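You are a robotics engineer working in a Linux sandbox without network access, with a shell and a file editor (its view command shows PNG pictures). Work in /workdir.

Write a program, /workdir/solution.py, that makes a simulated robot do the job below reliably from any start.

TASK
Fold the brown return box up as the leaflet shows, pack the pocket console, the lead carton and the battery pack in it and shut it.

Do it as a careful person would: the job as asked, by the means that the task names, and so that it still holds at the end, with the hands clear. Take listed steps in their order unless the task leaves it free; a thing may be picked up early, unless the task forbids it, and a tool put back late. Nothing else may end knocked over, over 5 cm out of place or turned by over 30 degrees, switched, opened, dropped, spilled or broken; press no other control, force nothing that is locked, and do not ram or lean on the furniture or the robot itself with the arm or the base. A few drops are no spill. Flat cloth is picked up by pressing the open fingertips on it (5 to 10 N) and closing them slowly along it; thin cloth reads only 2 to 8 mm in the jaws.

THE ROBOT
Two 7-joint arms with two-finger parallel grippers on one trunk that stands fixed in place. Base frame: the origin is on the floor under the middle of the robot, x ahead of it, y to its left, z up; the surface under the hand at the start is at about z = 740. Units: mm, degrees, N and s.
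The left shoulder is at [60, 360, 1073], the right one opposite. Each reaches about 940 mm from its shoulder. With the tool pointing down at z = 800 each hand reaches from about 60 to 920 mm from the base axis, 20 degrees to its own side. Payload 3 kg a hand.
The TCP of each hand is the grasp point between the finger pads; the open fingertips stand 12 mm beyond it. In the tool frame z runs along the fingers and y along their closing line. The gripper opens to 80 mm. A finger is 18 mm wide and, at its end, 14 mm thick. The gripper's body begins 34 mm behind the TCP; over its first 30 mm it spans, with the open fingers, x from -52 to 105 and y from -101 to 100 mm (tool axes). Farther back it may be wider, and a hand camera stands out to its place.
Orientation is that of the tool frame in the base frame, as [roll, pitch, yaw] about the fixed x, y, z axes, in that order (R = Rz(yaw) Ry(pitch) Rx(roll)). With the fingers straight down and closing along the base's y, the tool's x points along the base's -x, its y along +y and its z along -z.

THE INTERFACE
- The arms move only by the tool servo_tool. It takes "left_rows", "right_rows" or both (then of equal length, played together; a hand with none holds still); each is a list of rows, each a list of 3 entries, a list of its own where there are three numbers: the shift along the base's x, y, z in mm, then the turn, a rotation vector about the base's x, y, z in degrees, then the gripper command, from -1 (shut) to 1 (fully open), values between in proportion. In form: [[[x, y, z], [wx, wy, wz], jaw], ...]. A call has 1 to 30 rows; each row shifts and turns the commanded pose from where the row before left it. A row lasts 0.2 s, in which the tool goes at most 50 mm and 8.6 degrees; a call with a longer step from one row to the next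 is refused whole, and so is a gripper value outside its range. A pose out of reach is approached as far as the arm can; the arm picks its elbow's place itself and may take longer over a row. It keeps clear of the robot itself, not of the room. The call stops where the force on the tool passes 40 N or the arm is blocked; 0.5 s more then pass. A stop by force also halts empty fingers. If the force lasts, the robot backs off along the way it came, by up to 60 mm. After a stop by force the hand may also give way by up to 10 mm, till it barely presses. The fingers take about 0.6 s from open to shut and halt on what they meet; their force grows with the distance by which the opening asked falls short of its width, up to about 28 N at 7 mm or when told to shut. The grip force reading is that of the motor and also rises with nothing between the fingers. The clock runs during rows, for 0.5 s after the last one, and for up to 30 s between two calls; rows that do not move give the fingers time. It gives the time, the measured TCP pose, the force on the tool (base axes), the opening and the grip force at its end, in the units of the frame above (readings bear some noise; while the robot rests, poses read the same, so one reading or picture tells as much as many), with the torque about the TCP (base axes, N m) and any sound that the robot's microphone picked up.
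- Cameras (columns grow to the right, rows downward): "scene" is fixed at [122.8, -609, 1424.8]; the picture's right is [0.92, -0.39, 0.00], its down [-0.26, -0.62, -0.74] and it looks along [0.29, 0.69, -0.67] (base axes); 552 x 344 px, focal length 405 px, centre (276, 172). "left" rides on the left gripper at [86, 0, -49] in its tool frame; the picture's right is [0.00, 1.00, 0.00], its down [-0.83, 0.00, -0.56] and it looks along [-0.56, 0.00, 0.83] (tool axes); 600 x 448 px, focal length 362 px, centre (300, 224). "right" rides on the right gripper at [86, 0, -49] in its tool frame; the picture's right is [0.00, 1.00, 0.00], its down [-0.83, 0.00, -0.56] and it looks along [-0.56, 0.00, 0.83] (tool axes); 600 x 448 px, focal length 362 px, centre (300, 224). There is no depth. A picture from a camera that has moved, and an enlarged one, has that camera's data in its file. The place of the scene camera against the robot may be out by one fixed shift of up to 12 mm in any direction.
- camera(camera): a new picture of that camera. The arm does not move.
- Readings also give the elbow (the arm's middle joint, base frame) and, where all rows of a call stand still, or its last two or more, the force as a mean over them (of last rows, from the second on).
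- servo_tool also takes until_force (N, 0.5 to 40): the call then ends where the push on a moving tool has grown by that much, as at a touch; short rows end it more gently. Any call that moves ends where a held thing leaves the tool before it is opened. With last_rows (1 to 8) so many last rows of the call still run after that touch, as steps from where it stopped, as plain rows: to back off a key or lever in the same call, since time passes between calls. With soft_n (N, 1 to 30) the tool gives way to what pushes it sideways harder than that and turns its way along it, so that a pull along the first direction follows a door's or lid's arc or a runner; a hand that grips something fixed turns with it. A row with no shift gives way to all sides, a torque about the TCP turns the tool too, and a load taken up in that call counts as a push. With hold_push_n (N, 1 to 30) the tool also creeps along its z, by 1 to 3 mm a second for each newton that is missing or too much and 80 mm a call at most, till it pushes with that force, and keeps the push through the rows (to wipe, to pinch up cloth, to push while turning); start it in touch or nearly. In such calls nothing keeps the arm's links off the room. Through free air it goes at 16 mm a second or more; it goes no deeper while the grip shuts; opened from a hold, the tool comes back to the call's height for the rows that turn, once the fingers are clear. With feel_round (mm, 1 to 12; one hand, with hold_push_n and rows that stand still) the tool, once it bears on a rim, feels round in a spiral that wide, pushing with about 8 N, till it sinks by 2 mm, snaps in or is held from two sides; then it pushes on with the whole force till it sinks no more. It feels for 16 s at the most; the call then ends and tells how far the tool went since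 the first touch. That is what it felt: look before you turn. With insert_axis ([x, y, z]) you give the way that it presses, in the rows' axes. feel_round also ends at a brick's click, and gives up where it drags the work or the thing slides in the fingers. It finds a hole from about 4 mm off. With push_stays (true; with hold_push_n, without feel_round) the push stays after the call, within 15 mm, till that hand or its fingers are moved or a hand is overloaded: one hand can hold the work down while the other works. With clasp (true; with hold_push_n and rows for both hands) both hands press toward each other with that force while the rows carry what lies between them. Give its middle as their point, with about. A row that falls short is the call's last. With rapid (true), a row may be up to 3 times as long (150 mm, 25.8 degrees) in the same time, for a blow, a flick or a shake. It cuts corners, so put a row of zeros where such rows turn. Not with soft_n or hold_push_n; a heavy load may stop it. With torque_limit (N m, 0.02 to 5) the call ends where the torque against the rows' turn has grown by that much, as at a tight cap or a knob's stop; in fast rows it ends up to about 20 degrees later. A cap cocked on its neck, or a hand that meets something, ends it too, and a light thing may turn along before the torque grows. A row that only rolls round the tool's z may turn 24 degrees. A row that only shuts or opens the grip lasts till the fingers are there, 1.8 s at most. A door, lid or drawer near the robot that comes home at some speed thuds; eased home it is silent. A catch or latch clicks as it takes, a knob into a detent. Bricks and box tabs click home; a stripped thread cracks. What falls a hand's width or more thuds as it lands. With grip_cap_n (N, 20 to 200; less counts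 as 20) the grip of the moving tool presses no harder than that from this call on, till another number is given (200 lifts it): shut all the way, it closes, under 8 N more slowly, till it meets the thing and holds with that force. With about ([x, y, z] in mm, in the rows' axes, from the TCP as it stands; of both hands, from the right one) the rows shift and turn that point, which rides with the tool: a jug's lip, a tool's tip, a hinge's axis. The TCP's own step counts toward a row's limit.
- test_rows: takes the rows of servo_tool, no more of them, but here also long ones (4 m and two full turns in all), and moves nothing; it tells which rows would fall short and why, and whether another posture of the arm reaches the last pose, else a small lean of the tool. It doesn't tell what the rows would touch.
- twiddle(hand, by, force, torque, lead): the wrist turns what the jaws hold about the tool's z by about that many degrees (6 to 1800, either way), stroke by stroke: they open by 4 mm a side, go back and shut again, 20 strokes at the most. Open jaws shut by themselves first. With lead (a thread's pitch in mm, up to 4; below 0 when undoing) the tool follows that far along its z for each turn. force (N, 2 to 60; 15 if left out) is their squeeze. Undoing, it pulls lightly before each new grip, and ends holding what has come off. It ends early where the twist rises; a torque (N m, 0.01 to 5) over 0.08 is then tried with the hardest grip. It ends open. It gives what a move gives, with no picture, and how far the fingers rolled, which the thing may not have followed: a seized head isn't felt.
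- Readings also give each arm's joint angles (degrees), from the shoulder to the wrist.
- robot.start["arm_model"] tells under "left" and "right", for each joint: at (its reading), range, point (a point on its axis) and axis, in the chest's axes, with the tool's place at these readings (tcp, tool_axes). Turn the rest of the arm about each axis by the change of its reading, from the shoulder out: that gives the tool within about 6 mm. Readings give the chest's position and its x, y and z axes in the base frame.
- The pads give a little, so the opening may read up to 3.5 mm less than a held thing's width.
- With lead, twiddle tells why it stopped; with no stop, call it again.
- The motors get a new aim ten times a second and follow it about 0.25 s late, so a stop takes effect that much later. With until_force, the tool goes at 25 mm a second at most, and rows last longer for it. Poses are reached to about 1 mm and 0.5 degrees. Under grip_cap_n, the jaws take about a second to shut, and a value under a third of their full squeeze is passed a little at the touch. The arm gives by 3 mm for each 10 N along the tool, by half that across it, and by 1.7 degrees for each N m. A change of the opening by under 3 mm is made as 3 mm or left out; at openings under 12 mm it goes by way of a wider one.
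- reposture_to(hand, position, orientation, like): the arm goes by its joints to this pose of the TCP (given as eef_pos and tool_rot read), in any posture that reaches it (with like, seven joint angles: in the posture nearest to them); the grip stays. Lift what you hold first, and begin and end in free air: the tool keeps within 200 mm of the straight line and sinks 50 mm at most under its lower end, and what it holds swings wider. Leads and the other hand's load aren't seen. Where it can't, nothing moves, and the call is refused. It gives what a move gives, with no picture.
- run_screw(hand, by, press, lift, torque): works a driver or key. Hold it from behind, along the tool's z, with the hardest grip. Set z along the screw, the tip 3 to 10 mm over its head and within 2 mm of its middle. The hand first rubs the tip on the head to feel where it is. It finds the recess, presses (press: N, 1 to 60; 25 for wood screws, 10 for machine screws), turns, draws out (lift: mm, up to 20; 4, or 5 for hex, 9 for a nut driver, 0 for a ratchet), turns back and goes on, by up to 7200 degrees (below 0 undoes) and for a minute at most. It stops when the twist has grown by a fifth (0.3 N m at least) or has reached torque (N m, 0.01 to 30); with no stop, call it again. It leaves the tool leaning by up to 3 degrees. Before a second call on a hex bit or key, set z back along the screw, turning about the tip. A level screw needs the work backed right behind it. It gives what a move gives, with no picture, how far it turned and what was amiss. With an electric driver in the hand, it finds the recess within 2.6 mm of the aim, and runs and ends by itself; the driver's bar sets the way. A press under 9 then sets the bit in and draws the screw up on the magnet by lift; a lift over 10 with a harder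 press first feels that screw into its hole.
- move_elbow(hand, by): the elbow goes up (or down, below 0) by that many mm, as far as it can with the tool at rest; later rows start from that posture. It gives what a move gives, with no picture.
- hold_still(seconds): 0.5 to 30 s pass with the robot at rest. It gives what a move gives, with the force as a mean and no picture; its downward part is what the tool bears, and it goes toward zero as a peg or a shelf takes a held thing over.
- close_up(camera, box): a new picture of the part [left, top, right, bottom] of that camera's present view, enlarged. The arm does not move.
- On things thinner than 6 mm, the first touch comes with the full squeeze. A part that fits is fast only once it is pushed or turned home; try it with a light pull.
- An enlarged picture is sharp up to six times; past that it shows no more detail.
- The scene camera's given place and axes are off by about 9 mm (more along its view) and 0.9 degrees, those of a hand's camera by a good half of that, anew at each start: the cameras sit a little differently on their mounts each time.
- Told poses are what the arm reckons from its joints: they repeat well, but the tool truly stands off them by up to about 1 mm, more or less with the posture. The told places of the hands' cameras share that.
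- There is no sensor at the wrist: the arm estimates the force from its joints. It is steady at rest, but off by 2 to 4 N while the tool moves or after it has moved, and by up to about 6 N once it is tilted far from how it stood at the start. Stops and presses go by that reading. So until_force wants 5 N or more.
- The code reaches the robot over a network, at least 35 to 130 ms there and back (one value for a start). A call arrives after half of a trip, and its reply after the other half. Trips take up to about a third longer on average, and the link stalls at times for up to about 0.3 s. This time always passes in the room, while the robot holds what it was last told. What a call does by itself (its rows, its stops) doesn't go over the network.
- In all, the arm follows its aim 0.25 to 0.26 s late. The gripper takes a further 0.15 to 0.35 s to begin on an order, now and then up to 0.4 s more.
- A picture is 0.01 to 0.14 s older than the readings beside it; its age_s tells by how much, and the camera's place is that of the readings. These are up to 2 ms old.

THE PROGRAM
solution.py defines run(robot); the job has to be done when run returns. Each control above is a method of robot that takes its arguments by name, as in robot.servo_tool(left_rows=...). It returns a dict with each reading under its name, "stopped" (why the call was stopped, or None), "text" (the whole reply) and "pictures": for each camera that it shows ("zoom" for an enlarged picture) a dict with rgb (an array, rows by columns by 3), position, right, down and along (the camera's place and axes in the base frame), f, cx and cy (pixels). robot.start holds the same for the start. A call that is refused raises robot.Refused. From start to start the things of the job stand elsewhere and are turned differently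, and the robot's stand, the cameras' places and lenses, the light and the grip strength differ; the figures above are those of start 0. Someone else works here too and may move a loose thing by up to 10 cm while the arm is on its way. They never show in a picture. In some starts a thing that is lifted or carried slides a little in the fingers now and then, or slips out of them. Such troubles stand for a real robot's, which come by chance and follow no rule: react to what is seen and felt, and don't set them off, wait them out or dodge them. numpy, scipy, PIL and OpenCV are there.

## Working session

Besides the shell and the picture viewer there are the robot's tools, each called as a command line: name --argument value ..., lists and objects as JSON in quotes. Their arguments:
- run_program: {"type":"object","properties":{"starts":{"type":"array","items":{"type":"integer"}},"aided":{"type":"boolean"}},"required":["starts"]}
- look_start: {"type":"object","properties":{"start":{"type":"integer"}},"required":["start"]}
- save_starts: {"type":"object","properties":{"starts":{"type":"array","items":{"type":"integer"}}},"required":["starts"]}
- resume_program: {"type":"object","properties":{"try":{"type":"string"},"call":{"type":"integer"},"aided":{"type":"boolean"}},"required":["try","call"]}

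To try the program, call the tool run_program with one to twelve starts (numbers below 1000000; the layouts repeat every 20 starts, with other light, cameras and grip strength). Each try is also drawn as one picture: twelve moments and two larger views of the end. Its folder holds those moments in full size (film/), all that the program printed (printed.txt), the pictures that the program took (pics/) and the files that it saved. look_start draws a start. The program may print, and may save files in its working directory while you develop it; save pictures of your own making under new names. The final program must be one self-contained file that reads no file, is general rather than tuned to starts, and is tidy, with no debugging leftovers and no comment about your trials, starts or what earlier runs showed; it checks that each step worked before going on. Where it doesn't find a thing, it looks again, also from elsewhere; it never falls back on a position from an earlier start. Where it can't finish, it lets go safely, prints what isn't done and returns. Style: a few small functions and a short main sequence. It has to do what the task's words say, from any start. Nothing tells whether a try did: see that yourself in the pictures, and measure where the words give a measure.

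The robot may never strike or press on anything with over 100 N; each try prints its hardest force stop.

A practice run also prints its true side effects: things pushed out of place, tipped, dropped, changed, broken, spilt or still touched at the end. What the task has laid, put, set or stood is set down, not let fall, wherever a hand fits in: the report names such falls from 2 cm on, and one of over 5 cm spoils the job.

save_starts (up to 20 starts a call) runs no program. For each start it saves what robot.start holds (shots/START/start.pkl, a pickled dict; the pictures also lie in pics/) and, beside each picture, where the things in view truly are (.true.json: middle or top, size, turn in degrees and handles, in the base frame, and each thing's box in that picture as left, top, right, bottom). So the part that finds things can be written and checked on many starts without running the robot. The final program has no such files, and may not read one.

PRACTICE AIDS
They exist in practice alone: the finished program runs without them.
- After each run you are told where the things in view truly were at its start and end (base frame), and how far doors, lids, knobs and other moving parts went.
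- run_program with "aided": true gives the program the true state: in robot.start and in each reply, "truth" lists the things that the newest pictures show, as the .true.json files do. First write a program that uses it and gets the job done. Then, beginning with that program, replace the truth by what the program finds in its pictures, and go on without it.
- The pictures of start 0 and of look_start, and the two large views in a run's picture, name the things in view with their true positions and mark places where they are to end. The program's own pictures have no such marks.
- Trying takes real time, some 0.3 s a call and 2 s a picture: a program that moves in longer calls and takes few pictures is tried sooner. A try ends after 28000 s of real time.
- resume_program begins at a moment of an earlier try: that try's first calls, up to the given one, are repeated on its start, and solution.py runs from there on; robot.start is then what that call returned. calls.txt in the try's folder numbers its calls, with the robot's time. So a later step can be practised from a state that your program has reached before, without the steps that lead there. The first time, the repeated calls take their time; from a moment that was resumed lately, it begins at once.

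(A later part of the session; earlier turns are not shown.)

```bash
cd /workdir && cat src/f_packing.py src/g_main.py; cat solution.py; cat dev.py; cat tmp/xp.py; cat tmp/wrapper.py; cat l ll lb pm
```

```text
# ---------------------------------------------------------------- packing

# A thing is known by its tints, the glossy battery by its label alone. A slot is u, v and the hand's heading
# in the box. The carton is held lightly and off its middle, so that the fingers miss the ears.
Item = namedtuple("Item", "name size tints label slot off_middle squeeze")
ITEMS = [Item("pocket console", (112, 54, 18), ("purple", "grey"), None, (-39, 4, 270), 0, 200),
         Item("lead carton", (85, 42, 20), ("orange", "grey"), None, (39, 32, 180), 18, 20),
         Item("battery pack", (58, 44, 17), ("teal",), (47, 33, .2), (38, -27, 270), 0, 200)]


def holding(item, floor, heading, gap=0):
    """The pose in which the fingers are round an item whose middle lies over that point of a floor."""
    return put(floor, tool(heading), gap, (-item.off_middle, 0, 18.5))


def item_solids(item, state, part=None):
    """The item, or a part of it that lies in the middle of its top."""
    length, width, height = part or item.size
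    top = state.get("floor", 0) + item.size[2]
    return [to_base(place_of(state), block((-length / 2, length / 2), (-width / 2, width / 2), (top - height, top)))]


def locate(job, item, shot):
    """The item's place, and the height of what it lies on, if the shot shows it."""
    def solids_of(state):
        return item_solids(item, state, item.label)

    thing = ndimage.binary_fill_holes(shot.shows(*item.tints)).astype("f4")
    around = shot.shows("mat", "board", "card", "grey") * (1 - thing)
    foreign = shot.shows(*{"purple", "orange", "teal", "yellow", "red"} - {*item.tints})
    gain = shot.from_above(3 * shot.shows(item.tints[0]) + 1.5 * thing - 1 - 2 * foreign, item.size[2] + 4)
    state, score = best_match(gain, solids_of, range(0, 180, 6))
    spot = to_base(place_of(state), (0, 0, 0))
    on_card = (abs(to_frame(job.arms.place, spot)[:2]) < 90).all()
    state["floor"] = 3 if on_card else 8 * (job.room_at("board", [spot]).item() < 0)
    looks, ranges = [(cv2.blur(thing, (3, 3)), thing, around)], dict(x=10, y=10, yaw=8)
    state, support = fit([shot], looks, solids_of, settle([shot], looks, solids_of, [state], ranges), ranges)
    return state if score > .8 and support > 8 else None


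def find(job, item):
    """Looks for the item on the order board, then around the box, then all over the table."""
    board = GRID.reshape(-1, 2)[job.room["board"].argmin()]
    beside = [job.arms.place[:2] + (0, y) for y in (-100, 150)]
    for spot in (board, *beside, (480, -320), (700, -250), (700, 50)):
        hand = "left" if spot[1] > 150 else "right"
        with recovering(job):
            shot, = job.shoot_from(**{hand: view(to_frame(job.arms.place, (*spot, TABLE)), tilt=20)})
            state = locate(job, item, shot)
            if state:
                return state
    raise Trouble(f"the {item.name} is not found")


def pick(job, item, state):
    """Takes the item across its width, after a last look from just above it. Gives the pose of the grasp."""
    arms, width = job.arms, item.size[1]
    for approach in range(4):
        middle = to_frame(arms.place, to_base(place_of(state), (0, 0, state["floor"])))
        heading = 135 + (state["yaw"] - arms.place[2] - 135) % 180
        grasp = holding(item, middle, heading, width + (8 if state["floor"] == 3 else 18))
        if approach and np.linalg.norm(grasp.p[:2] - arms.at("right").p[:2]) < 10:
            break
        arms.travel(height=130, right=raised(grasp, 85))
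        state = locate(job, item, job.shoot("right")) or find(job, item)
    arms.go("right", raised(grasp, 48), mm=15)
    if not arms.go("right", grasp, mm=5, until_force=9):
        raise Trouble(f"the fingers met something beside the {item.name}")
    if abs(arms.grip("right", 0, grip_cap_n=item.squeeze) - width + 1) > 4:
        raise Trouble(f"the {item.name} is not in the jaws")
    return grasp


def set_down(arms, item, pose):
    """Carries the item over a pose and lowers it. Lets go only if it has come down onto that floor."""
    arms.travel(height=105, carrying=True, right=raised(shifted(pose, gap=0), 105))
    if arms.opening("right") < item.size[1] - 8:
        raise Trouble(f"the {item.name} has slipped out")
    arms.go("right", shifted(pose, (0, 0, -2), 0), mm=5, carrying=True, until_force=8)
    if arms.at("right").p[2] > pose.p[2] + 12:
        return False
    arms.grip("right", item.size[1] + 5, grip_cap_n=200)
    arms.go("right", raised(arms.aimed("right"), 84), mm=12)
    return True


def is_packed(job, item, shot):
    state = locate(job, item, shot)
    corners = state and to_frame(job.arms.place, item_solids(item, state)[0][0])
    return bool(state) and (abs(corners[:, :2] - (0, 7)) < (89, 69)).all()


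def pack(job):
    homes = {}
    for attempt in range(9):
        shot = job.look(v=30)[0]
        missing = [item for item in ITEMS if not is_packed(job, item, shot)]
        make_room(job, LID_NEEDS, slide_tray, slack=25)
        if not missing:
            return
        item = missing[0]
        state = find(job, item)
        with recovering(job):
            grasp = pick(job, item, state)
            home = homes.setdefault(item, job.arms.world(grasp))
            poses = holding(item, (*item.slot[:2], 3), item.slot[2]), job.arms.local(home)
            if not any(set_down(job.arms, item, pose) for pose in poses):
                raise Trouble(f"there is no room for the {item.name}")
    raise Trouble("not all three things lie in the box")


# ---------------------------------------------------------------- shutting

def on_lid(back, lid, distance, roll, gap=0):
    """The left hand with the back of a fingertip on the outer face of the lid."""
    return put((-10, *along_lid(back, lid, distance) + 1.5 * unit(back + lid - 90)), tool(180, 0, roll), gap, (0, -14 - gap / 2, 12))


def from_behind(v, z, roll):
    """The open left hand, pointing at the box, with the tip of its lower finger at (v, z)."""
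    return put((-10, v, z), tool(180, 0, roll), 80, (0, 40, 12))


def over_hinge(ajar):
    """The left hand's open fingers on the back wall and on the lid, which they keep so far ajar."""
    cos, sin = unit(ajar)
    return from_behind(78, 42, ajar + np.degrees(np.arcsin((1.5 - 1.5 * sin + 10.5 * cos) / 80)))


def in_front(v, z, lean=55, edge=9):
    """The right hand, pointing at the box, with the upper (9) or lower (-9) edge of its fingertips at (v, z)."""
    return put((10, v, z), tool(90, lean), 60, (edge, 0, 12))


def on_flap(lid, flap, distance):
    angle = 90 + lid + flap
    return in_front(*along_lid(90, lid) + distance * unit(angle) + 1.5 * unit(angle - 90))


def on_flap_edge(lid, flap, off=0):
    """The flat of the right fingertips against the flap's free edge, or so far off it."""
    return in_front(*along_lid(90, lid) + 44 * unit(90 + lid + flap) + off * unit(145), edge=-2)


def swing_lid_over(job):
    """Pushes the lid upright from behind, then the back wall, till the left hand holds the lid ajar over the box."""
    arms, back, lid = job.arms, job.box["back"], job.box["lid"]
    pin(job, "right", 10, -73, tool(90, 70), gap=60, top=54)
    held = arms.force("right")[2]
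    stages = [(back - 4, lid, 62)] * int(back + lid < 95)
    stages += [stage for stage in ((40, 22, 58), (50, 27, 56)) if sum(stage[:2]) > back + lid] + [(58, 32, 54)]
    first, *rest = [raised(on_lid(back, lid, 126, roll), 90) for back, lid, roll in stages]
    for R in (tool(180, 0, 30), first.R):
        arms.travel(height=230, left=Pose(first.p + (0, 50, 140), R, 0))
    arms.travel(height=0, left=shifted(first, (0, 50, 35)))
    arms.go("left", first, mm=25)
    arms.go("left", *rest, mm=8, deg=3)
    arms.go("left", *(on_lid(58, 32, *stage) for stage in ((122, 58, 20), (116, 63, 40), (108, 68, 60), (98, 74, 80))), mm=5, deg=2)
    arms.go("left", from_behind(100, 52.5, 74), from_behind(87, 51, 72), from_behind(80, 45, 66), mm=4, deg=2)
    arms.go("left", *map(over_hinge, (55, 45, 35, 27)), mm=5, deg=3)
    if arms.force("right")[2] < held - 12:
        raise Trouble("the box has slid from under the right hand")


def tuck_flap(arms, flap):
    """Bends the flap under with the right hand and lowers the lid, so that the flap goes in behind the front wall."""
    arms.go("right", in_front(-73, 61, 70, -9), mm=4)
    arms.go("right", in_front(-130, 63, 70, -9), on_flap_edge(62, flap, 45), on_flap_edge(62, flap, 15), mm=30, deg=6)
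    arms.go("right", *(on_flap_edge(*stage) for stage in np.linspace((62, flap), (64, 80), 5)), on_flap(63, 95, 32), on_flap(63, 108, 30), mm=5)
    for lid, flap, distance in ((68, 108, 26), (73, 106, 22), (77, 103, 15)):
        arms.move(mm=4, deg=1, left=[over_hinge(90 - lid)], right=[on_flap(lid, flap, distance)])
    arms.go("right", shifted(arms.aimed("right"), (0, -15, 3)), in_front(-110, 90), mm=5)


def press_lid(arms):
    arms.go("left", *map(over_hinge, (8, 4, 1, -2)), mm=3, deg=1)
    arms.go("left", over_hinge(10), mm=4, deg=2)
    arms.go("left", *(shifted(arms.aimed("left"), by) for by in ((0, 10, 5), (0, 15, 110))), mm=10)


def lid_slope(job, shots):
    """How far the lid stands ajar: the slope at which its print looks alike in both shots."""
    def likeness(ajar):
        u, way = np.meshgrid(np.arange(-80, 80, 2.), np.arange(20, 135, 2.))
        v, z = np.moveaxis(along_lid(job.box["back"], 0, 0) + (0, 1.5) + way[..., None] * unit(180 - ajar), -1, 0)
        faces = [sample(shot.light, shot.pixels(to_base(job.arms.place, np.dstack([u, v, z])))) for shot in shots]
        return np.corrcoef([(face - cv2.blur(face, (15, 15))).ravel() for face in faces])[0, 1]

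    best, ajar = max((likeness(ajar), ajar) for ajar in range(-6, 40))
    return ajar if best > .4 else 90


def shut(job):
    shapes = [{}] + [dict(back=back, lid=lid, flap=flap) for back, lid, flap in ((89, 91, 88), (52, 52, 30))]
    ajar = 90
    for attempt in range(4):
        with recovering(job):
            if ajar > 13:
                swing_lid_over(job)
                tuck_flap(job.arms, job.box["flap"])
            else:
                job.arms.travel(height=170, left=shifted(over_hinge(16), (0, 10, 5)))
            press_lid(job.arms)
        shots = job.look("back", "lid", v=20, shapes=shapes)
        ajar = lid_slope(job, shots) if job.box["back"] > 80 else 90
        if ajar < 3:
            return
    raise Trouble("the lid does not stay shut")


# ---------------------------------------------------------------- the job

@contextmanager
def recovering(job):
    """Lets go if the attempt inside fails, so that the caller can look and try again."""
    try:
        yield
    except Trouble as trouble:
        print("Looking again:", trouble)
        let_go(job)


def let_go(job):
    """Sets down what is carried, eases the jaws open and takes the hands up and apart, the higher one first."""
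    arms = job.arms
    for hand in sorted(HANDS, key=lambda hand: -arms.at(hand).p[2]):
        with suppress(Trouble):
            if arms.aim[hand].gap == 0 and arms.opening(hand) > 35:
                arms.go(hand, shifted(arms.aimed(hand), (0, 0, 15 - arms.aimed(hand).p[2])), mm=5, until_force=8)
        with suppress(Trouble):
            if arms.opening(hand) > 1:
                arms.grip(hand, np.clip(arms.opening(hand) + 10, 40, 80))
        arms.rise(hand, np.clip(arms.at(hand).p[2] + 50, 160, 260))
        if arms.at(hand).p[2] > 140:
            arms.untwist(hand)
            with suppress(Trouble):
                outward = np.clip(380 - SIDE[hand] * arms.aim[hand].p[1], -15, 100)
                arms.go(hand, shifted(arms.aimed(hand), (0, SIDE[hand] * outward, 20)))


STEPS = [
    ("find the box", Job.survey),
    ("make room for the tray", lambda job: make_room(job, TRAY_NEEDS, slide_blank)),
    ("fold the sides up", fold_sides),
    ("fold the ears in", fold_ears),
    ("fold the front wall", fold_front_wall),
    ("make room for the lid", lambda job: make_room(job, LID_NEEDS, slide_tray)),
    ("fold the back wall and the flap", fold_back_wall_and_flap),
    ("fold the wings", fold_wings),
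    ("raise the lid", raise_lid),
    ("pack the console, the carton and the battery", pack),
    ("shut the lid", shut),
]


def run(robot):
    job = Job(robot)
    for number, (_, step) in enumerate(STEPS):
        try:
            step(job)
        except (Trouble, robot.Refused) as trouble:
            let_go(job)
            print(f"Stopped: {trouble}. Not done:", ", ".join(name for name, _ in STEPS[number:]))
            return
    print("The box is folded, packed and shut.")
import sys; sys.path.insert(0,'/workdir/tmp')
from xp import *
import prog
def run(robot):
    TROUBLES[1]=3; JLOG[0]=0
    def before(job):
        for m in ('go','grip','wait','move'):
            def wrap(f):
                def g(self,*a,**k):
                    r=f(self,*a,**k); fr=sys._getframe(1)
                    if fr.f_code.co_name in ('pinch','release','swing_lid_over','tuck_flap'): pk(job,f'{fr.f_lineno}')
                    return r
                return g
            setattr(Arms,m,wrap(getattr(Arms,m)))
        lk=Job.look
        def look(job,*a,**k):
            r=lk(job,*a,**k); pk(job,str({k:round(job.box.get(k,0),1) for k in('back','lid','flap')}),('scene','left')); return r
        Job.look=look
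        p=prog.pin
        def pin(job,*a,**k): p(job,*a,**k); pk(job,'pin')
        prog.pin=pin
    play(robot,6,99,resume='118_start69',before=before)
"""Development helpers (not part of the final program)."""
import numpy as np, time
from scipy.spatial.transform import Rotation as Rot
np.set_printoptions(precision=1, suppress=True, linewidth=200)
def rot(ax,a): return Rot.from_euler(ax,a,degrees=True).as_matrix()
def Rx(a): return rot('x',a)
def Ry(a): return rot('y',a)
def Rz(a): return rot('z',a)
def R_of(rpy): return Rot.from_euler('xyz', rpy, degrees=True).as_matrix()
def rv(R): return Rot.from_matrix(R).as_rotvec(degrees=True)
DOWN=np.diag([-1.,1,-1])
SHORT={'left side':'sL','right side':'sR','left front ear':'efL','right front ear':'efR','left back ear':'ebL','right back ear':'ebR','front wall':'fw','wall top':'wt','inner wall':'iw','back wall':'bw','lid':'lid','left lid wing':'wL','right lid wing':'wR','lid flap':'fl'}
def log(*a):
    with open('log.txt','a') as f: print(*a,file=f)
class Bot:
    def __init__(s,robot):
        s.r=robot; s.st=robot.start; s.jaw={h:np.clip(s.st[h+'_opening']/40-1,-1,1) for h in('left','right')}
        s.T={}; s.note(s.st); s.t0=time.time(); s.cmd={h:s.pose(h) for h in ('left','right')}; s.n=0
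    def note(s,st):
        s.seen=set()
        for t in st.get('truth',[]): s.T[t['name']]=t; s.seen.add(t['name'])
    def pose(s,h): return np.array(s.st[h+'_eef_pos']),R_of(s.st[h+'_tool_rot'])
    def frame(s):
        b=s.T['brown return box']; s.c=np.array([*b['centre'][:2],740.]); s.B=Rz(b['yaw'])
    def W(s,p): return s.c+s.B@np.array(p,float)
    def L(s,p): return s.B.T@(np.array(p)-s.c)
    def angles(s):
        b=s.T['brown return box']
        return ' '.join(f"{v}={s.T['brown return box '+k]['now']:.0f}" for k,v in SHORT.items() if 'brown return box '+k in s.seen and abs(s.T['brown return box '+k]['now'])>.5)+f" | {b['centre']} y{b['yaw']} t{b['tilt']}"
    def call(s,**kw):
        s.st=s.r.servo_tool(**kw); s.note(s.st); s.n+=1
        for h in ('left','right'):
            if h+'_rows' in kw:
                p,R=s.cmd[h]
                for d,w,j in kw[h+'_rows']: p=p+np.array(d); R=Rot.from_rotvec(w,degrees=True).as_matrix()@R
                s.cmd[h]=s.pose(h) if s.st['stopped'] else (p,R)
                e=np.linalg.norm(s.cmd[h][0]-s.pose(h)[0])
                if e>12: log('  OFF',h,s.B.T@(s.pose(h)[0]-s.cmd[h][0]),s.st['text']); raise SystemExit
        for l in s.st['text'].split('\n'):
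            if not l.startswith(('left','right','chest','time_s','stops so far')) and 'as much as was asked' not in l: log('  TXT',l[:200])
        if s.st['stopped'] and 'until_force' not in kw:
            s.show('STOPPED'); s.cmd={h:s.pose(h) for h in s.cmd}
            if 'held thing' not in str(s.st['stopped']): raise SystemExit
        return s.st
    def hold(s,t=0.5): s.n+=1; s.st=s.r.hold_still(seconds=t); s.note(s.st)
    def pic(s,cam):
        s.n+=1; r=s.r.camera(camera=cam); s.note(r); return r['pictures'][cam]
    def rows(s,h,pts,mm,deg):
        p0,R0=s.cmd[h]; out=[]
        for pt in pts:
            p,R=np.array(pt[0],float),pt[1]
            if len(pt)>2: s.jaw[h]=pt[2]
            d=p-p0; w=rv(R@R0.T); n=int(max(np.linalg.norm(d)/mm,np.linalg.norm(w)/deg))+1
            out+=[[list(d/n),list(w/n),float(s.jaw[h])]]*n; p0,R0=p,R
        return out
    def go(s,h,pts,mm=30,deg=6,**kw):
        rows=s.rows(h,pts,mm,deg)
        for i in range(0,len(rows),30):
            if s.call(**{h+'_rows':rows[i:i+30]},**kw)['stopped']: return False
        return True
    def gob(s,h,pts,**kw): return s.go(h,[(s.W(p[0]),s.B@p[1],*p[2:]) for p in pts],**kw)
    def show(s,tag='',hs=('left','right')):
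        log(f"#{s.n} {tag} t={s.st['time_s']:.1f}",*[f"{h[0]}:{s.L(s.pose(h)[0])} F{s.B.T@np.array(s.st[h+'_force'])} o{s.st[h+'_opening']}" for h in hs],s.angles())

def cs(a): return np.cos(np.radians(a)),np.sin(np.radians(a))
def tool(cam,lean=0,roll=0):
    """camera side points to heading cam (deg, box frame); hand leans away from it; roll about that heading"""
    return Rz(cam)@Rx(roll)@Ry(-lean)@np.diag([1.,-1,-1])
def TP(tip,R,off=(-9,0,12),jaw=None):
    p=np.array(tip,float)-R@np.array(off,float)
    return (p,R) if jaw is None else (p,R,jaw)
def both(b,paths,mm=30,deg=6,**kw):
    """paths: hand -> equally long lists of (p,R[,jaw]) in the box frame"""
    cur=dict(b.cmd); rows={h:[] for h in paths}
    for k in range(len(next(iter(paths.values())))):
        seg={}
        for h,P in paths.items():
            p,R=b.W(P[k][0]),b.B@P[k][1]
            if len(P[k])>2: b.jaw[h]=P[k][2]
            seg[h]=(p-cur[h][0],rv(R@cur[h][1].T)); cur[h]=(p,R)
        n=max(int(max(np.linalg.norm(d)/mm,np.linalg.norm(w)/deg))+1 for d,w in seg.values())
        for h,(d,w) in seg.items(): rows[h]+=[[list(d/n),list(w/n),float(b.jaw[h])]]*n
    n=len(next(iter(rows.values())))
    for i in range(0,n,30): b.call(**{h+'_rows':r[i:i+30] for h,r in rows.items()},**kw)
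def touch(b,h,depth=15):
    p,R=b.cmd[h]; b.go(h,[(p-[0,0,depth],R)],mm=2,until_force=5)
    q=b.pose(h)[0]; b.cmd[h]=(np.array([p[0],p[1],q[2]]),R)
def press(b,h,d=7): p,R=b.cmd[h]; b.go(h,[(p-[0,0,d],R)],mm=2)
def joints(b): log('   J',b.st['left_joint angles'],b.st['right_joint angles'])

def mv(b,mm=30,deg=6,kw={},**paths):
    """hands move together along their own waypoint lists (box frame)"""
    rows={h:b.rows(h,[(b.W(p[0]),b.B@p[1],*p[2:]) for p in P],mm,deg) for h,P in paths.items()}
    n=max(map(len,rows.values()))
    for h in rows: rows[h]+=[[[0,0,0],[0,0,0],float(b.jaw[h])]]*(n-len(rows[h]))
    for i in range(0,n,30):
        if b.call(**{h+'_rows':r[i:i+30] for h,r in rows.items()},**kw)['stopped']: return False
    return True
def here(b,h,dz=0,jaw=None):
    p,R=b.cmd[h]; o=(b.L(p)+[0,0,dz],b.B.T@R)
    return o if jaw is None else (*o,jaw)
def pin(b,h,u,v,R,jaw=1,z=3,d=7,up=60):
    mv(b,**{h:[TP((u,v,z+up),R,jaw=jaw),TP((u,v,z+3),R)]}); mv(b,mm=2,**{h:[TP((u,v,z-d),R)]})
def unpin(b,h,up=70): mv(b,mm=20,**{h:[here(b,h,up)]})
class Fold:
    def __init__(s,at,out,L,R,gap=0):
        s.at=np.array([*at,0.]); s.e=np.array([*cs(out),0.]); s.L=L; s.R=R
        s.off=np.array([-9,-np.sign(R[:,1]@s.e)*(14+gap/2),12]); s.jaw=gap/40-1
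        if abs(R[:,1]@s.e)<.5: s.off=np.array([-9*np.sign(R[:,0]@s.e),0,12])
    def pad(s):
        s.R=Rot.from_rotvec(np.cross([0,0,1],s.e)*2.5,degrees=True).as_matrix()@s.R; s.off[1]=np.sign(s.R[:,1]@s.e)*40; s.jaw=1; return s
    def P(s,r,z): return TP(s.at+s.e*r+[0,0,z],s.R,s.off,s.jaw)
    def edge(s,a,d): c,n=cs(a); return s.P((s.L-d)*c+1.3*n,1.5+(s.L-d)*n-1.3*c)
    def tip(s,a):
        c,n=cs(a)
        if a<=90: return s.P(s.L*c+1.5*n,max(1,1.5+s.L*n-1.5*c-10))
        return s.P((s.L-10)*c+1.5*n,1.5+(s.L-10)*n-1.5*c)
    def arc(s,a,d): c,n=cs(a); return s.P((s.L-d)*c+1.5*n,1.5+(s.L-d)*n-1.5*c)
def F(b,h): return b.B.T@np.array(b.st[h+'_force'])
def lift(b,h,f,top=40,end=60,cam=None,want=6.5):
    mv(b,**{h:[f.P(f.L+9,60),f.P(f.L+9,5)]})
    mv(b,mm=3,**{h:[f.P(f.L+8,0),f.P(f.L+4,0)]}); f0=F(b,h)@f.e; d=3
    while d<13:
        mv(b,mm=3,**{h:[f.P(f.L-d,-.5)]})
        if F(b,h)@f.e-f0>want: break
        d+=2
    b.show(f'preload{d} {f0:.1f}')
    for a in range(10,top+1,10):
        mv(b,mm=2.5,**{h:[f.arc(a-5,d),f.arc(a,d)]})
        if cam: b.pic(cam)
        b.show(f'lifted{a}',[h])
    mv(b,mm=10,**{h:[f.P(f.L+8,f.L*cs(top)[1]-5),f.P(f.L+8,1)]})
    if cam: b.pic(cam)
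    b.show('released',[h])
    mv(b,mm=5,**{h:[f.arc(a,7) for a in np.arange(1,end+2,10)]}); b.show('raised',[h])
def ear_pose(su,sv,a,jaw,dz=0,lean=2):
    c,n=cs(lean); out=np.array([su*c,0,-n]); up=np.array([su*n,0,c]); c,n=cs(a)
    d=c*np.array([0,sv,0])-n*out; x=su*d
    return np.array([su*96.5,sv*73,1.5])+up*(36.5+dz)+d*45,np.column_stack([x,np.cross(-up,x),-up]),jaw
def ear(b,h,su,sv,peak=142,wait=4,cam='scene',a0=-12):
    E=lambda a,j,dz=0:ear_pose(su,sv,a,j,dz)
    mv(b,deg=8,**{h:[E(a0,0,50),E(a0,0)]})
    mv(b,**{h:[E(a0,-1)]})
    mv(b,deg=8,**{h:[E(a,-1) for a in np.linspace(a0,peak,11)]})
    if wait: b.hold(wait)
    mv(b,deg=8,**{h:[E(a,-1) for a in np.linspace(peak,86,5)]})
    mv(b,**{h:[E(86,-.4)]}); mv(b,**{h:[E(86,-.4,50)]}); b.pic(cam); b.show('rest',[h])
def roll_front(b,U=-15,pinned=False):
    H=tool(-90,45)
    def A(v,z,roll,w,u=U): return TP((u,v,z),tool(180,0,-roll),(0,w/2+14,12),w/40-1)
    def B(v,z,roll,w,u=U): return TP((u,v,z),tool(180,0,-roll),(0,-w/2,12),w/40-1)
    def arc(a,r,roll=0,w=36): c,n=cs(a); return A(-76.5-r*c,r*n,roll,w)
    mv(b,right=[A(-196,90,0,36),A(-196,5,0,36)],left=[TP((0,110,40),H,jaw=-.3),TP((0,62,6),H)])
    mv(b,mm=2,left=[TP((0,62,-4),H)]); b.pic('scene'); b.show('pinned'); f0=F(b,'right')[1]
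    mv(b,mm=3,right=[A(-192,-1,0,36),A(-187,-1,0,36)]); b.show('low',['right']); d=4
    while d<13:
        mv(b,mm=3,right=[A(-183+d,-.5,0,36)]); b.show(f'preload{d}',['right'])
        if f0-F(b,'right')[1]>6: break
        d+=2
    mv(b,mm=3,right=[arc(a,106.5-d-r) for a,r in ((5,0),(10,1),(15,2),(20,3),(30,7))]); b.pic('scene'); b.show('lift',['right'])
    mv(b,mm=10,right=[A(-192,35,0,36),A(-192,2,0,36)]); b.pic('scene'); b.show('rest',['right'])
    for P in [[arc(1,103),arc(10,100),arc(20,97)],[arc(30,92,5),arc(40,89,12),arc(55,86,20),arc(70,84,25)],[arc(85,83,28,50),arc(100,83,30,56)],[arc(112,83,32,56)],[arc(120,83,33,56)]]+[[p] for p in (B(-79,40,33,40),B(-78,35,24,38),B(-78,32,16,36),B(-78,28,8,34),B(-78,16,0,34),B(-78,16,0,22),B(-78,16,0,14))]:
        mv(b,mm=6,deg=3,right=P); b.pic('scene'); b.show('roll',['right'])
    mv(b,right=[(*B(-78,16,0,10)[:2],-1)]); b.pic('scene'); b.show('shut')
def chain(bw,lid,fl=None,s=143,r=20):
    """point on the outer face of the lid (s from its hinge) or of the flap (r from its hinge)"""
    p=np.array([76.5,1.5])+51*np.array(cs(bw))+s*np.array(cs(bw+lid)); a=bw+lid
    if fl is not None: a+=fl; p=p+r*np.array(cs(a))
    return p+1.5*np.array(cs(a-90))
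def flap_pose(bw,lid,roll,jaw,r=30,u=0):
    p=np.array([76.5,1.5])+51*np.array(cs(bw))+143*np.array(cs(bw+lid))+r*np.array(cs(90-roll))
    return np.array([u,*p]),tool(180,0,roll),jaw
import itertools
PARTS={'body':((-22,22),(-102,102),(-100,-34)),'block':((-52,-22),(-30,30),(-90,-49)),'cam':((68,104),(-15,15),(-67,-31))}
CORN={k:np.array(list(itertools.product(*v)),float) for k,v in PARTS.items()}
_mv=mv
def mv(b,mm=30,deg=6,kw={},**paths):
    for h,P in paths.items():
        for p in P:
            for k,c in CORN.items():
                z=(c@p[1].T)[:,2].min()+p[0][2]
                if z<6: log('LOW',h,k,z,p[0]); raise SystemExit
    return _mv(b,mm,deg,kw,**paths)
import sys; sys.path.insert(0,'/workdir')
from harness import *
def pk(job,tag,cams=('scene',)):
    P=job.robot; a=job.arms; P.seen=set()
    for c in cams: P.camera(camera=c)
    T=P.T; g=lambda k:T[('brown return box '+k).strip()]; has=lambda k:('brown return box '+k).strip() in P.seen
    s=''
    if has('') and has('lid'):
        b=to_frame(a.place,g('')['centre']); c=to_frame(a.place,g('lid')['centre']); tilt=np.degrees(np.arcsin(np.clip((b[2]-1.3)/77,0,1))); l=g('lid')['now']
        crease=b[1:]+76.5*unit(tilt); d=c[1:]-crease; own=np.array([51,0])+71.5*unit(l)
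        back=np.degrees(np.arctan2(d[1],d[0])-np.arctan2(own[1],own[0]))-tilt
        s=f"base{I(b)} yaw{g('')['yaw']-a.place[2]:.0f} back~{back:.0f} lid={l:.0f}"
    s+=''.join(f" {n}={g(k)['now']:.0f}" for n,k in (('back','back wall'),('flap','lid flap'),('nw','left lid wing'),('fw','right lid wing')) if has(k))
    log(f'#{P.n} {tag}',*[f'{h[0]}:{I(a.at(h).p)} F{I(a.force(h))} o{a.opening(h):.0f}' for h in HANDS if a.at(h).p[2]<260],s,*(['J',I(a.joints('left'))] if JLOG[0] else []))
def tip(pose,tilt):
    R=turn([tilt,0,0]); pivot=np.array([0,-78,0])
    return Pose(pivot+R@(pose.p-pivot),R@pose.R,pose.gap)
def on_edge(back,lid,flap,gap=0,off=0):
    a=back+lid+flap
    return Pose(np.array([-20,*along_lid(back,lid)+(30+off)*unit(a)]),tool(180,0,90-a),gap)
HOLD=Pose(np.array([0,-73,23]),tool(),0)
def in_lid(back,lid,point): return np.array([0,*along_lid(back,lid,0)])+turn([back+lid,0,0])@point
def on_wing(back,lid,s,angle,gap=0,off=0,cone=22):
    out=np.array([s*unit(angle)[0],0,unit(angle)[1]]); w=np.array([0,1,0]); c,si=unit(cone)
    z=-(c*w+si*out); x=-s*(c*out-si*w)
    return Pose(in_lid(back,lid,np.array([s*91.5,116,0])+34*out-off*z),turn([back+lid,0,0])@np.column_stack([x,np.cross(z,x),z]),gap)
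def over_wing(back,lid,s,reach,n,w=100):
    return put(in_lid(back,lid,np.array([s*(91.5+reach),w,n])),tool(-90),0,(-9,14*s,12))
def arc(a,r): c,s=unit(a); return r*c+1.5*s, r*s-1.5*c
import sys; sys.path.insert(0,'/workdir')
from harness import *
def run(robot):
    TROUBLES[1]=9
    play(robot)
#!/bin/bash
d=$(ls -d /workdir/runs/* | tail -1); echo $d; cut -c1-${1:-220} $d/log.txt | head -${2:-60}
#!/bin/bash
# logs of the newest batch, one line a step
n=$(ls /workdir/runs | tail -1 | cut -d_ -f1)
for d in $(ls -d /workdir/runs/* | tail -${1:-1}); do echo "#### $(basename $d)"; sed 's/ look / /; s/^== \([0-9]*\) .* call /\n=\1 @/' $d/log.txt | cut -c1-${2:-170} | tr '\n' '|' | sed 's/||/\n/g'; echo; grep -A12 Traceback $d/printed.txt | tail -6; done
#!/bin/bash
# only the unusual lines of the newest N runs
for d in $(ls -d /workdir/runs/* | tail -${1:-1}); do echo "#### $(basename $d) $(grep '^==' $d/log.txt | awk '{printf "%s ",$NF}')"; grep -E "PRINT|FAILED|MOVED|NUDGED|JOLT|SHORT|blocked|err|gave up|set_down|locate|CLOSE" $d/log.txt | cut -c1-${2:-130} | head -${3:-14}; tail -2 $d/log.txt | head -1 | cut -c1-120; grep -A12 Traceback $d/printed.txt | tail -6; done
#!/bin/bash
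# montage of the last N pictures of the newest run
d=$(ls -d /workdir/runs/* | tail -1); python3 /workdir/tmp/mont.py /workdir/tmp/m.png ${2:-2} ${3:-1} $(ls $d/pics/*.png | tail -${1:-4})
```

```bash
cd /workdir && cat harness.py; ls runs | tail -15; cat runs/127*/log.txt | cut -c1-220 | head -90
```

```text
"""Development wrapper: logs estimates against the truth, checks clearances, saves the job for resuming."""
import json,re,sys,pickle,time,itertools,traceback,os
import numpy as np, prog
from prog import *
np.set_printoptions(precision=1,suppress=True,linewidth=200)
def log(*a):
    with open('log.txt','a') as f: print(*a,file=f)
NAMES={'left side':'near side','right side':'far side','left front ear':'near front ear','right front ear':'far front ear','left back ear':'near back ear','right back ear':'far back ear','front wall':'front','wall top':'top','inner wall':'inner','back wall':'back','lid':'lid','left lid wing':'near wing','right lid wing':'far wing','lid flap':'flap'}
ABBR={v:(''.join(w[0] for w in v.split()) if ' ' in v else v) for v in NAMES.values()}
BOXES=[((-10,10),None,(-34,12)),((-21,21),(-102,102),(-100,-34)),((-52,-21),(-18,18),(-85,-47)),((70,108),(-18,18),(-100,-52)),((-45,45),(-45,45),(-260,-100))]
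def boxes(gap): return [np.array([x,y or (-gap/2-20,gap/2+20),z],float) for x,y,z in BOXES]
def cloud(gap): return np.concatenate([np.array(list(itertools.product(*[np.linspace(a,b,int((b-a)/15)+2) for a,b in B]))) for B in boxes(gap)])
CL=cloud(40); LOW=np.concatenate([list(itertools.product(*B)) for B in boxes(0)[1:]])
def apart(a,b):
    q=(CL@a.R.T+a.p-b.p)@b.R
    return min(np.linalg.norm(np.maximum(np.maximum(B[:,0]-q,q-B[:,1]),0),axis=1).min() for B in boxes(b.gap))
class Proxy:
    def __init__(s,robot,first=0): s._r=robot; s.n=first; s.T={}; s.ref={}; s.seen=set(); s.start=robot.start; s.Refused=robot.Refused; s.t=0; s.note(robot.start); s.job=None; s.trace=False; s.peak=0
    def note(s,r):
        if isinstance(r,dict):
            for t in r.get('truth',[]):
                old=s.T.get(t['name'])
                if old and 'centre' in t and not t['name'].startswith('brown') and 'centre' in old:
                    d=np.subtract(t['centre'],old['centre'])
                    if np.abs(d).max()>3.5 and 'plug' not in t['name'] and not(t['name'] in [i.name for i in ITEMS] and 'pack' in where() and 'pick' not in where() and 'find' not in where()): log(f' #{s.n} MOVED',t['name'][-8:],I(d))
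                if t['name'] in('box leaflet','order board','yellow cloth') and 'centre' in t:
                    ref=s.ref.setdefault(t['name'],t['centre']); d=np.subtract(t['centre'],ref)
                    if np.abs(d).max()>1.9: log(f' #{s.n} NUDGED',t['name'][-7:],I(d),where()); s.ref[t['name']]=t['centre']
                s.T[t['name']]=t; s.seen.add(t['name'])
            s.t=r.get('time_s',s.t)
    def __getattr__(s,name):
        f=getattr(s._r,name)
        def call(**kw):
            s.n+=1; r=f(**kw); s.note(r)
            if name=='move_elbow': r['text']=r['text'].replace('out of reach','')
            if name!='camera' and 'left_force' in r:
                with open('joints.txt','a') as jf: print(json.dumps([s.n,name,where(),r['left_joint angles'],r['right_joint angles'],r['left_elbow'],r['right_elbow']]),file=jf)
                s.peak=max(s.peak,*(np.linalg.norm(r[h+'_force']) for h in HANDS))
                if r.get('stopped') or 'out of reach' in r['text'] or r.get('heard'):
                    txt=' '.join(l for l in r['text'].split('\n') if 'out of reach' in l or not l.startswith(('left','right','chest','time_s','stops so far')))
                    for x,y in ((r'stopped in row \d+ \((.)\w+ hand\): ',r'\1:'),(r'the force on the tool passed its limit at (\d+) N \(.*?\)',r'JOLT\1'),(r'; the commanded pose.*',''),('the held thing left the tool','left-tool'),('the force on the tool changed by as much as was asked','touch'),(r' hand out of reach, approached as far as the arm can: rows? [-\d, ]*',' SHORT ')): txt=re.sub(x,y,txt)
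                    if 'touch' not in txt and 'click, click' not in txt and not('left-tool' in txt and 'seat_tabs' in where()) and not('left-tool' in txt and 'roll_strip' in where()): log(f' #{s.n}',txt[:130],where())
                    if 'out of reach' in r['text'] or 'leant' in r['text']: log(' J',I(r['left_joint angles']),I(r['right_joint angles']),'E',I(r['left_elbow']),I(r['right_elbow']),'P',I(r['left_eef_pos']),I(r['right_eef_pos']))
            return r
        return call
def where(): return '<'+'/'.join(f'{f.name}:{f.lineno}' for f in traceback.extract_stack() if f.filename.endswith('prog.py') and f.name not in('move','go','press','grip','trim','run','<lambda>','travel','shoot_from','recovering','stand_up') and not f.name.startswith('fold_') or f.name in('fold_ear','fold_back_wall_and_flap'))+'>'
LAST={}; LASTP=np.zeros(3); CLOSE=[-1]
def angles(P,est=None,changed=False):
    out=[]
    for k,v in NAMES.items():
        t=P.T.get('brown return box '+k); seen='brown return box '+k in P.seen
        e=est.get(v,0) if est else 0
        if seen:
            same=abs(LAST.get(k,0)-t['now'])<2
            if same and (changed or (est and (abs(e-t['now'])<7 or ' ear' in v or v in('top','inner')))): continue
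            LAST[k]=t['now']
        if seen and (changed or abs(t['now'])>1.5 or abs(e)>1.5) and not(' ear' in v and est and (t['now']<5 or 78<t['now']<92)): out.append(f"{ABBR[v]}={t['now']:.0f}"+(f"({e:.0f})" if est and abs(e-t['now'])>3.5 else ''))
    return ' '.join(out)
def I(x): return '('+','.join(f'{v:.0f}' for v in x)+')'
def peek(job,tag,cam='scene'):
    P=job.robot; P.seen=set(); P.camera(camera=cam); a=job.arms; b=P.T.get('brown return box')
    log(f'#{P.n} {tag}',*[f'{h[0]}:{I(a.at(h).p)} F{I(a.force(h))} o{a.opening(h):.0f}' for h in HANDS if a.at(h).p[2]<228],angles(P,None,True),b and I(to_frame(a.place,b['centre'])[:2]))
_rows=Arms.rows
def rows(self,hand,poses):
    self.pending=getattr(self,'pending',{}); self.pending[hand]=[self.aim[hand]]+list(poses); return _rows(self,hand,poses)
Arms.rows=rows
_note=Arms.note
def note(self,reply):
    pend=getattr(self,'pending',{}); self.pending={}
    if pend:
        n=len(next(iter(pend.values()))); L,R=[pend.get(h,[self.aim[h]]*n) for h in HANDS]
        d=min((apart(l,r) for l,r in list(zip(L,R))[::-2] if np.linalg.norm(l.p-r.p)<330),default=99)
        z=min((LOW@p.R.T+p.p)[:,2].min()-TABLE for ps in pend.values() for p in ps)
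        if d<CLOSE[0] or z<5: log(f'  #{self.robot.n} CLOSE hands {d:.0f} table {z:.0f}',where())
    _note(self,reply)
Arms.note=note
_look=Job.look
def report(job,tag):
    P=job.robot; b=P.T.get('brown return box')
    e=(place_of(job.box)-[*b['centre'][:2],b['yaw']]) if b else [0]; e=f' err{e}' if np.abs(e).max()>3.2 else ''
    pl=place_of(job.box); moved=np.abs(pl-LASTP).max()>8; LASTP[:]=pl
    log(f'#{P.n}'+(f' {I(pl)}' if moved else '')+e+(f' F{P.peak:.0f}' if P.peak>31 else ''),angles(P,job.box) if b else {ABBR[k]:round(v) for k,v in job.box.items() if k in ABBR}); P.peak=0
    if JLOG[0]: log('   J',I(job.arms.now['left_joint angles']),I(job.arms.now['right_joint angles']))
JLOG=[0]
def look(job,*a,**k):
    job.robot.seen=set()
    try: return _look(job,*a,**k)
    finally: report(job,' look')
Job.look=look
TROUBLES=[0,4]
def _print(*a):
    log('PRINT',' '.join(map(str,a))[:90]); TROUBLES[0]+=1
    if TROUBLES[0]>=TROUBLES[1]: raise SystemExit
prog.print=_print
def watch(*names,cam='scene'):
    """peek after these functions of the program"""
    for name in names:
        def wrap(f,name=name):
            def g(*a,**k):
                r=f(*a,**k); peek(JOB[0],name+(f' -> {r}' if r is not None else ''),cam); return r
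            return g
        setattr(prog,name,wrap(getattr(prog,name)))
JOB=[None]
def play(robot,first=0,last=99,resume=None,before=None):
    P=Proxy(robot); job=None
    if resume:
        saved=pickle.load(open(f'/workdir/runs/{resume}/job{first}.pkl','rb')); P.n=saved.pop('n'); aim=saved.pop('aim'); P.start={**saved.pop('start'),**P.start}
        job=Job(P); job.__dict__.update(saved); job.arms.wait(.5); job.arms.aim=aim; job.arms.place=place_of(job.box)
    else: job=Job(P)
    JOB[0]=job
    if before: before(job)
    for k,(name,step) in list(enumerate(STEPS))[first:last]:
        pickle.dump({**{a:b for a,b in job.__dict__.items() if a not in('robot','arms')},'n':P.n,'aim':job.arms.aim,'start':{a:b for a,b in P.start.items() if a not in('pictures','truth')}},open(f'job{k}.pkl','wb'))
        log(f'== {k} {name} from call {P.n}')
        try: step(job)
        except (Trouble,robot.Refused) as e: log('FAILED',e); return job
        except SystemExit: peek(job,'gave up'); return job
        if k==0: report(job,'survey')
    k=min(last,len(STEPS)); pickle.dump({**{a:b for a,b in job.__dict__.items() if a not in('robot','arms')},'n':P.n,'aim':job.arms.aim,'start':{a:b for a,b in P.start.items() if a not in('pictures','truth')}},open(f'job{k}.pkl','wb'))
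    log(f'== {k} end at call {P.n}'); return job

def trace(*names,cam='scene'):
    """peek after every arm call made directly by these functions"""
    for m in ('go','move','grip','wait','travel'):
        def wrap(f,m=m):
            def g(self,*a,**k):
                r=f(self,*a,**k); fr=sys._getframe(1)
                if fr.f_code.co_name in names: peek(JOB[0],f'{fr.f_code.co_name}:{fr.f_lineno}',cam)
                return r
            return g
        setattr(Arms,m,wrap(getattr(Arms,m)))

def fine(job,tag,*keys):
    P=job.robot; P.seen=set(); P.camera(camera='scene'); a=job.arms; inv={v:k for k,v in NAMES.items()}
    log(tag,'r',a.at('right').p,I(a.force('right')),a.opening('right'),a.now['right_finger_force'],[P.T['brown return box '+inv[k]]['now'] if 'brown return box '+inv[k] in P.seen else None for k in keys])

_trim=Arms.trim
def trim(self,carrying=False,**goals):
    if TRIM[0]: log(f'  #{self.robot.n} trim',*[f'{h[0]}{self.at(h).p-g.p} {np.linalg.norm(turn_between(g.R,self.at(h).R)):.1f}' for h,g in goals.items()])
    _trim(self,carrying,**goals)
Arms.trim=trim; TRIM=[0]

_locate=prog.locate
def locate(job,item,shot):
    st=_locate(job,item,shot); t=job.robot.T.get(item.name)
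    if LOCATE[0] or not st and shot.picture['position'][2]<TABLE+200:
        log(f'  #{job.robot.n} locate {item.name[:7]}',st and (I(to_frame(job.arms.place,to_base(place_of(st),(0,0,0)))[:2]),round(st['yaw']-job.arms.place[2]),st['floor']),
            st and t and np.array([st['x']-t['centre'][0],st['y']-t['centre'][1],wrap(st['yaw']-t['yaw'],180)]))
    return st
prog.locate=locate; LOCATE=[0]

def snap(job,k):
    P=job.robot
    pickle.dump({**{a:b for a,b in job.__dict__.items() if a not in('robot','arms')},'n':P.n,'aim':job.arms.aim,'start':{a:b for a,b in P.start.items() if a not in('pictures','truth')}},open(f'job{k}.pkl','wb'))
    log('snap',k,'at',P.n)

def rebuild(run):
    """The survey's results, from the saved pictures of an unaided try; saved as a pickle beside them."""
    import glob, types
    from PIL import Image
    files=[f for f in sorted(glob.glob(f'/workdir/runs/{run}/pics/*.png')) if '/000_' not in f]
    start=pickle.load(open('/workdir/runs/113_start34/job0.pkl','rb'))['start']
    class Fake:
        Refused=Exception
        def camera(s,camera):
            f=files.pop(0); assert camera in f,(camera,f)
            pic={k:np.array(v) for k,v in json.load(open(f[:-4]+'.json')).items()}; pic['rgb']=np.array(Image.open(f).convert('RGB'))
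            return {'pictures':{camera:pic}}
    fake=Fake(); fake.start=start; job=Job(fake); job.arms.travel=job.arms.untwist=lambda *a,**k:None
    job.survey()
    pickle.dump({**{a:b for a,b in job.__dict__.items() if a not in('robot','arms')},'start':start},open(f'/workdir/runs/{run}/base.pkl','wb'))
    return job
FOLDED={'near side':89.5,'far side':89.5,'front':89.5,'top':88,'inner':92,**{f'{a} {b} ear':85 for a in('near','far') for b in('front','back')}}
def take_up(robot,run,n,box,first,last=99,before=None):
    """Resumes an unaided try: box is the state (place from the truth)."""
    saved=pickle.load(open(f'/workdir/runs/{run}/base.pkl','rb')); P=Proxy(robot,n); P.start={**saved.pop('start'),**P.start}
    r=P.hold_still(seconds=.5); P.start={**P.start,**r}; P.camera(camera='scene'); P.camera(camera='left'); P.camera(camera='right')
    job=Job(P); job.__dict__.update(saved); b=P.T['brown return box']
    job.box={'x':b['centre'][0],'y':b['centre'][1],'yaw':b['yaw'],**box}; job.arms.place=place_of(job.box)
    for k,v in NAMES.items():
        if 'brown return box '+k in P.T and v in box: job.box[v]=P.T['brown return box '+k]['now']
    JOB[0]=job; log('box',{k:round(v) for k,v in job.box.items()})
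    if before: before(job)
    for k,(name,step) in list(enumerate(STEPS))[first:last]:
        log(f'== {k} {name} from call {P.n}')
        try: step(job)
        except (Trouble,robot.Refused) as e: log('FAILED',e); return job
        except SystemExit: peek(job,'gave up'); return job
    log(f'== end at call {P.n}'); return job
118_start72
118_start73
118_start75
118_start78
118_start79
119_start72
120_start0
121_start0
122_start69
123_start69
124_start69
125_start69
126_start69
127_start69
128_start69
== 6 fold the back wall and the flap from call 230
#234 956 r:(0,-73,30) F(1,-1,1) o9 base(-1,-0,2) yaw-0 back~-1 lid=-0 back=0
#236 958 r:(-0,-81,30) F(-0,2,-2) o10 base(-2,-3,22) yaw-0 back~-2 lid=-1 back=-2 flap=0
#239 960 l:(-20,283,112) F(-1,-1,-1) o70 r:(-0,-81,30) F(0,1,-1) o10 base(-2,-3,22) yaw-0 back~-3 lid=-1 flap=0 nw=0 fw=0
#241 961 l:(-20,283,113) F(-1,-1,-2) o3 r:(-0,-81,30) F(0,2,-1) o10 base(-2,-3,21) yaw-0 back~1 lid=2 flap=12 nw=0 fw=0
#243 963 l:(-20,266,123) F(-1,2,-1) o3 r:(-0,-73,30) F(1,-4,-1) o10 base(-2,1,3) yaw-0 back~19 lid=15 flap=0 nw=0 fw=0
#245 977 l:(-20,265,122) F(-1,-2,-3) o3 r:(0,-72,30) F(1,0,2) o10 base(-2,1,2) yaw1 back~20 lid=14 flap=-1 nw=0 fw=0
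#247 970 l:(-20,66,220) F(-1,1,-0) o3 r:(-0,-72,30) F(1,-1,2) o10 base(-3,-0,2) yaw-0 back~83 lid=17 back=85 flap=-39 nw=0 fw=0
#249 970 l:(-20,258,134) F(-1,-2,-0) o3 r:(-0,-73,31) F(2,-0,2) o10 base(-2,-0,2) yaw-0 back~27 lid=10 flap=-1 nw=0 fw=0
#251 980 l:(-20,258,134) F(-1,-1,-1) o3 r:(-0,-73,30) F(3,0,-1) o10 base(-2,-0,2) yaw-0 back~27 lid=10 flap=-1 nw=0 fw=0
#253 970 l:(-19,257,30) F(-2,-1,4) o3 r:(-0,-73,30) F(-1,3,-2) o9 base(-2,1,2) yaw-0 back~-1 lid=0 back=0 flap=115 nw=0 fw=0
#255 970 l:(-20,283,31) F(-2,-1,4) o3 r:(-0,-73,30) F(-0,-1,-2) o10 base(-2,1,2) yaw-0 back~-1 lid=0 flap=67 nw=0 fw=0
#257 983 l:(-20,283,31) F(-2,-1,4) o3 r:(-0,-73,30) F(-0,0,-2) o10 base(-2,1,2) yaw-0 back~-1 lid=-0 flap=67 nw=0 fw=0
#259 984 l:(-20,283,32) F(-2,-0,-1) o40 r:(-0,-73,30) F(-1,-1,-2) o10 base(-2,1,2) yaw-0 back~2 lid=3 flap=58 nw=0 fw=0
#261 985 l:(-20,283,32) F(-2,-0,-1) o40 r:(0,-73,30) F(-1,-1,-2) o41 base(-2,1,1) yaw-0 back~4 lid=4 flap=58 nw=0 fw=0
#268 (481,133,4) ns=90 fs=89 front=89 top=89 inner=90 back=3 lid=4 flap=58
#270 {'back': np.float64(4.0), 'lid': np.float64(2.5), 'flap': np.float64(59.7)} r:(-17,-37,230) F(1,-2,-1) o0 base(-1,1,1) yaw-1 back~4 lid=4 back=3 flap=58
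== 7 fold the wings from call 270
#275 pin l:(51,228,17) F(-10,-1,21) o30 r:(-18,-62,230) F(0,-1,-0) o0 base(-1,1,11) yaw-1 back~-18 lid=2 back=3 flap=58 nw=0 fw=0
#292 nw=32
#294 {'back': np.float64(4.0), 'lid': np.float64(4.0), 'flap': np.float64(59.7)} r:(-20,-66,230) F(-1,1,-2) o0 base(-1,-0,1) yaw0 back~5 lid=4 flap=58 nw=32
#304 pin l:(104,219,107) F(-2,-0,-1) o79 r:(-45,179,18) F(-6,-4,19) o51 base(-1,1,12) yaw0 back~-19 lid=2 back=4 flap=58 nw=32 fw=0
#322 back=6 fw=34
#324 {'back': np.float64(4.0), 'lid': np.float64(5.7), 'flap': np.float64(59.7)} r:(-19,-66,230) F(1,0,-0) o0 base(-0,1,1) yaw-0 back~6 lid=4 flap=58 nw=32
#333 pin l:(112,220,106) F(-1,-1,-1) o64 r:(-46,179,18) F(-4,-7,20) o50 base(-1,2,14) yaw-0 back~-23 lid=2 back=6 flap=58 nw=32 fw=34
#346 fw=93
#348 {'back': np.float64(4.0), 'lid': np.float64(7.7), 'flap': np.float64(59.7)} r:(-19,-66,231) F(1,1,0) o0 base(-0,1,1) yaw-1 back~7 lid=4 flap=58 fw=93
#364 nw=100 fw=89
#366 {'back': np.float64(4.0), 'lid': np.float64(6.6), 'flap': np.float64(59.7)} r:(-19,-63,230) F(1,1,2) o0  flap=58 nw=100 fw=89
#381 nw=90
#383 {'back': np.float64(4.0), 'lid': np.float64(6.0), 'flap': np.float64(59.7)} r:(-19,-64,230) F(1,1,0) o0  flap=58 nw=90 fw=90
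== 8 raise the lid from call 383
#390 pin r:(-56,-53,68) F(-3,-2,21) o80  back=6 flap=58 nw=90
#405 back=32 lid=7 flap=39
#407 {'back': np.float64(29.8), 'lid': np.float64(8.5), 'flap': np.float64(41.2)} r:(-18,-66,230) F(-1,1,-2) o0 base(-1,1,1) yaw0 back~32 lid=7 flap=39 nw=90 fw=90
== 9 end at call 407
```

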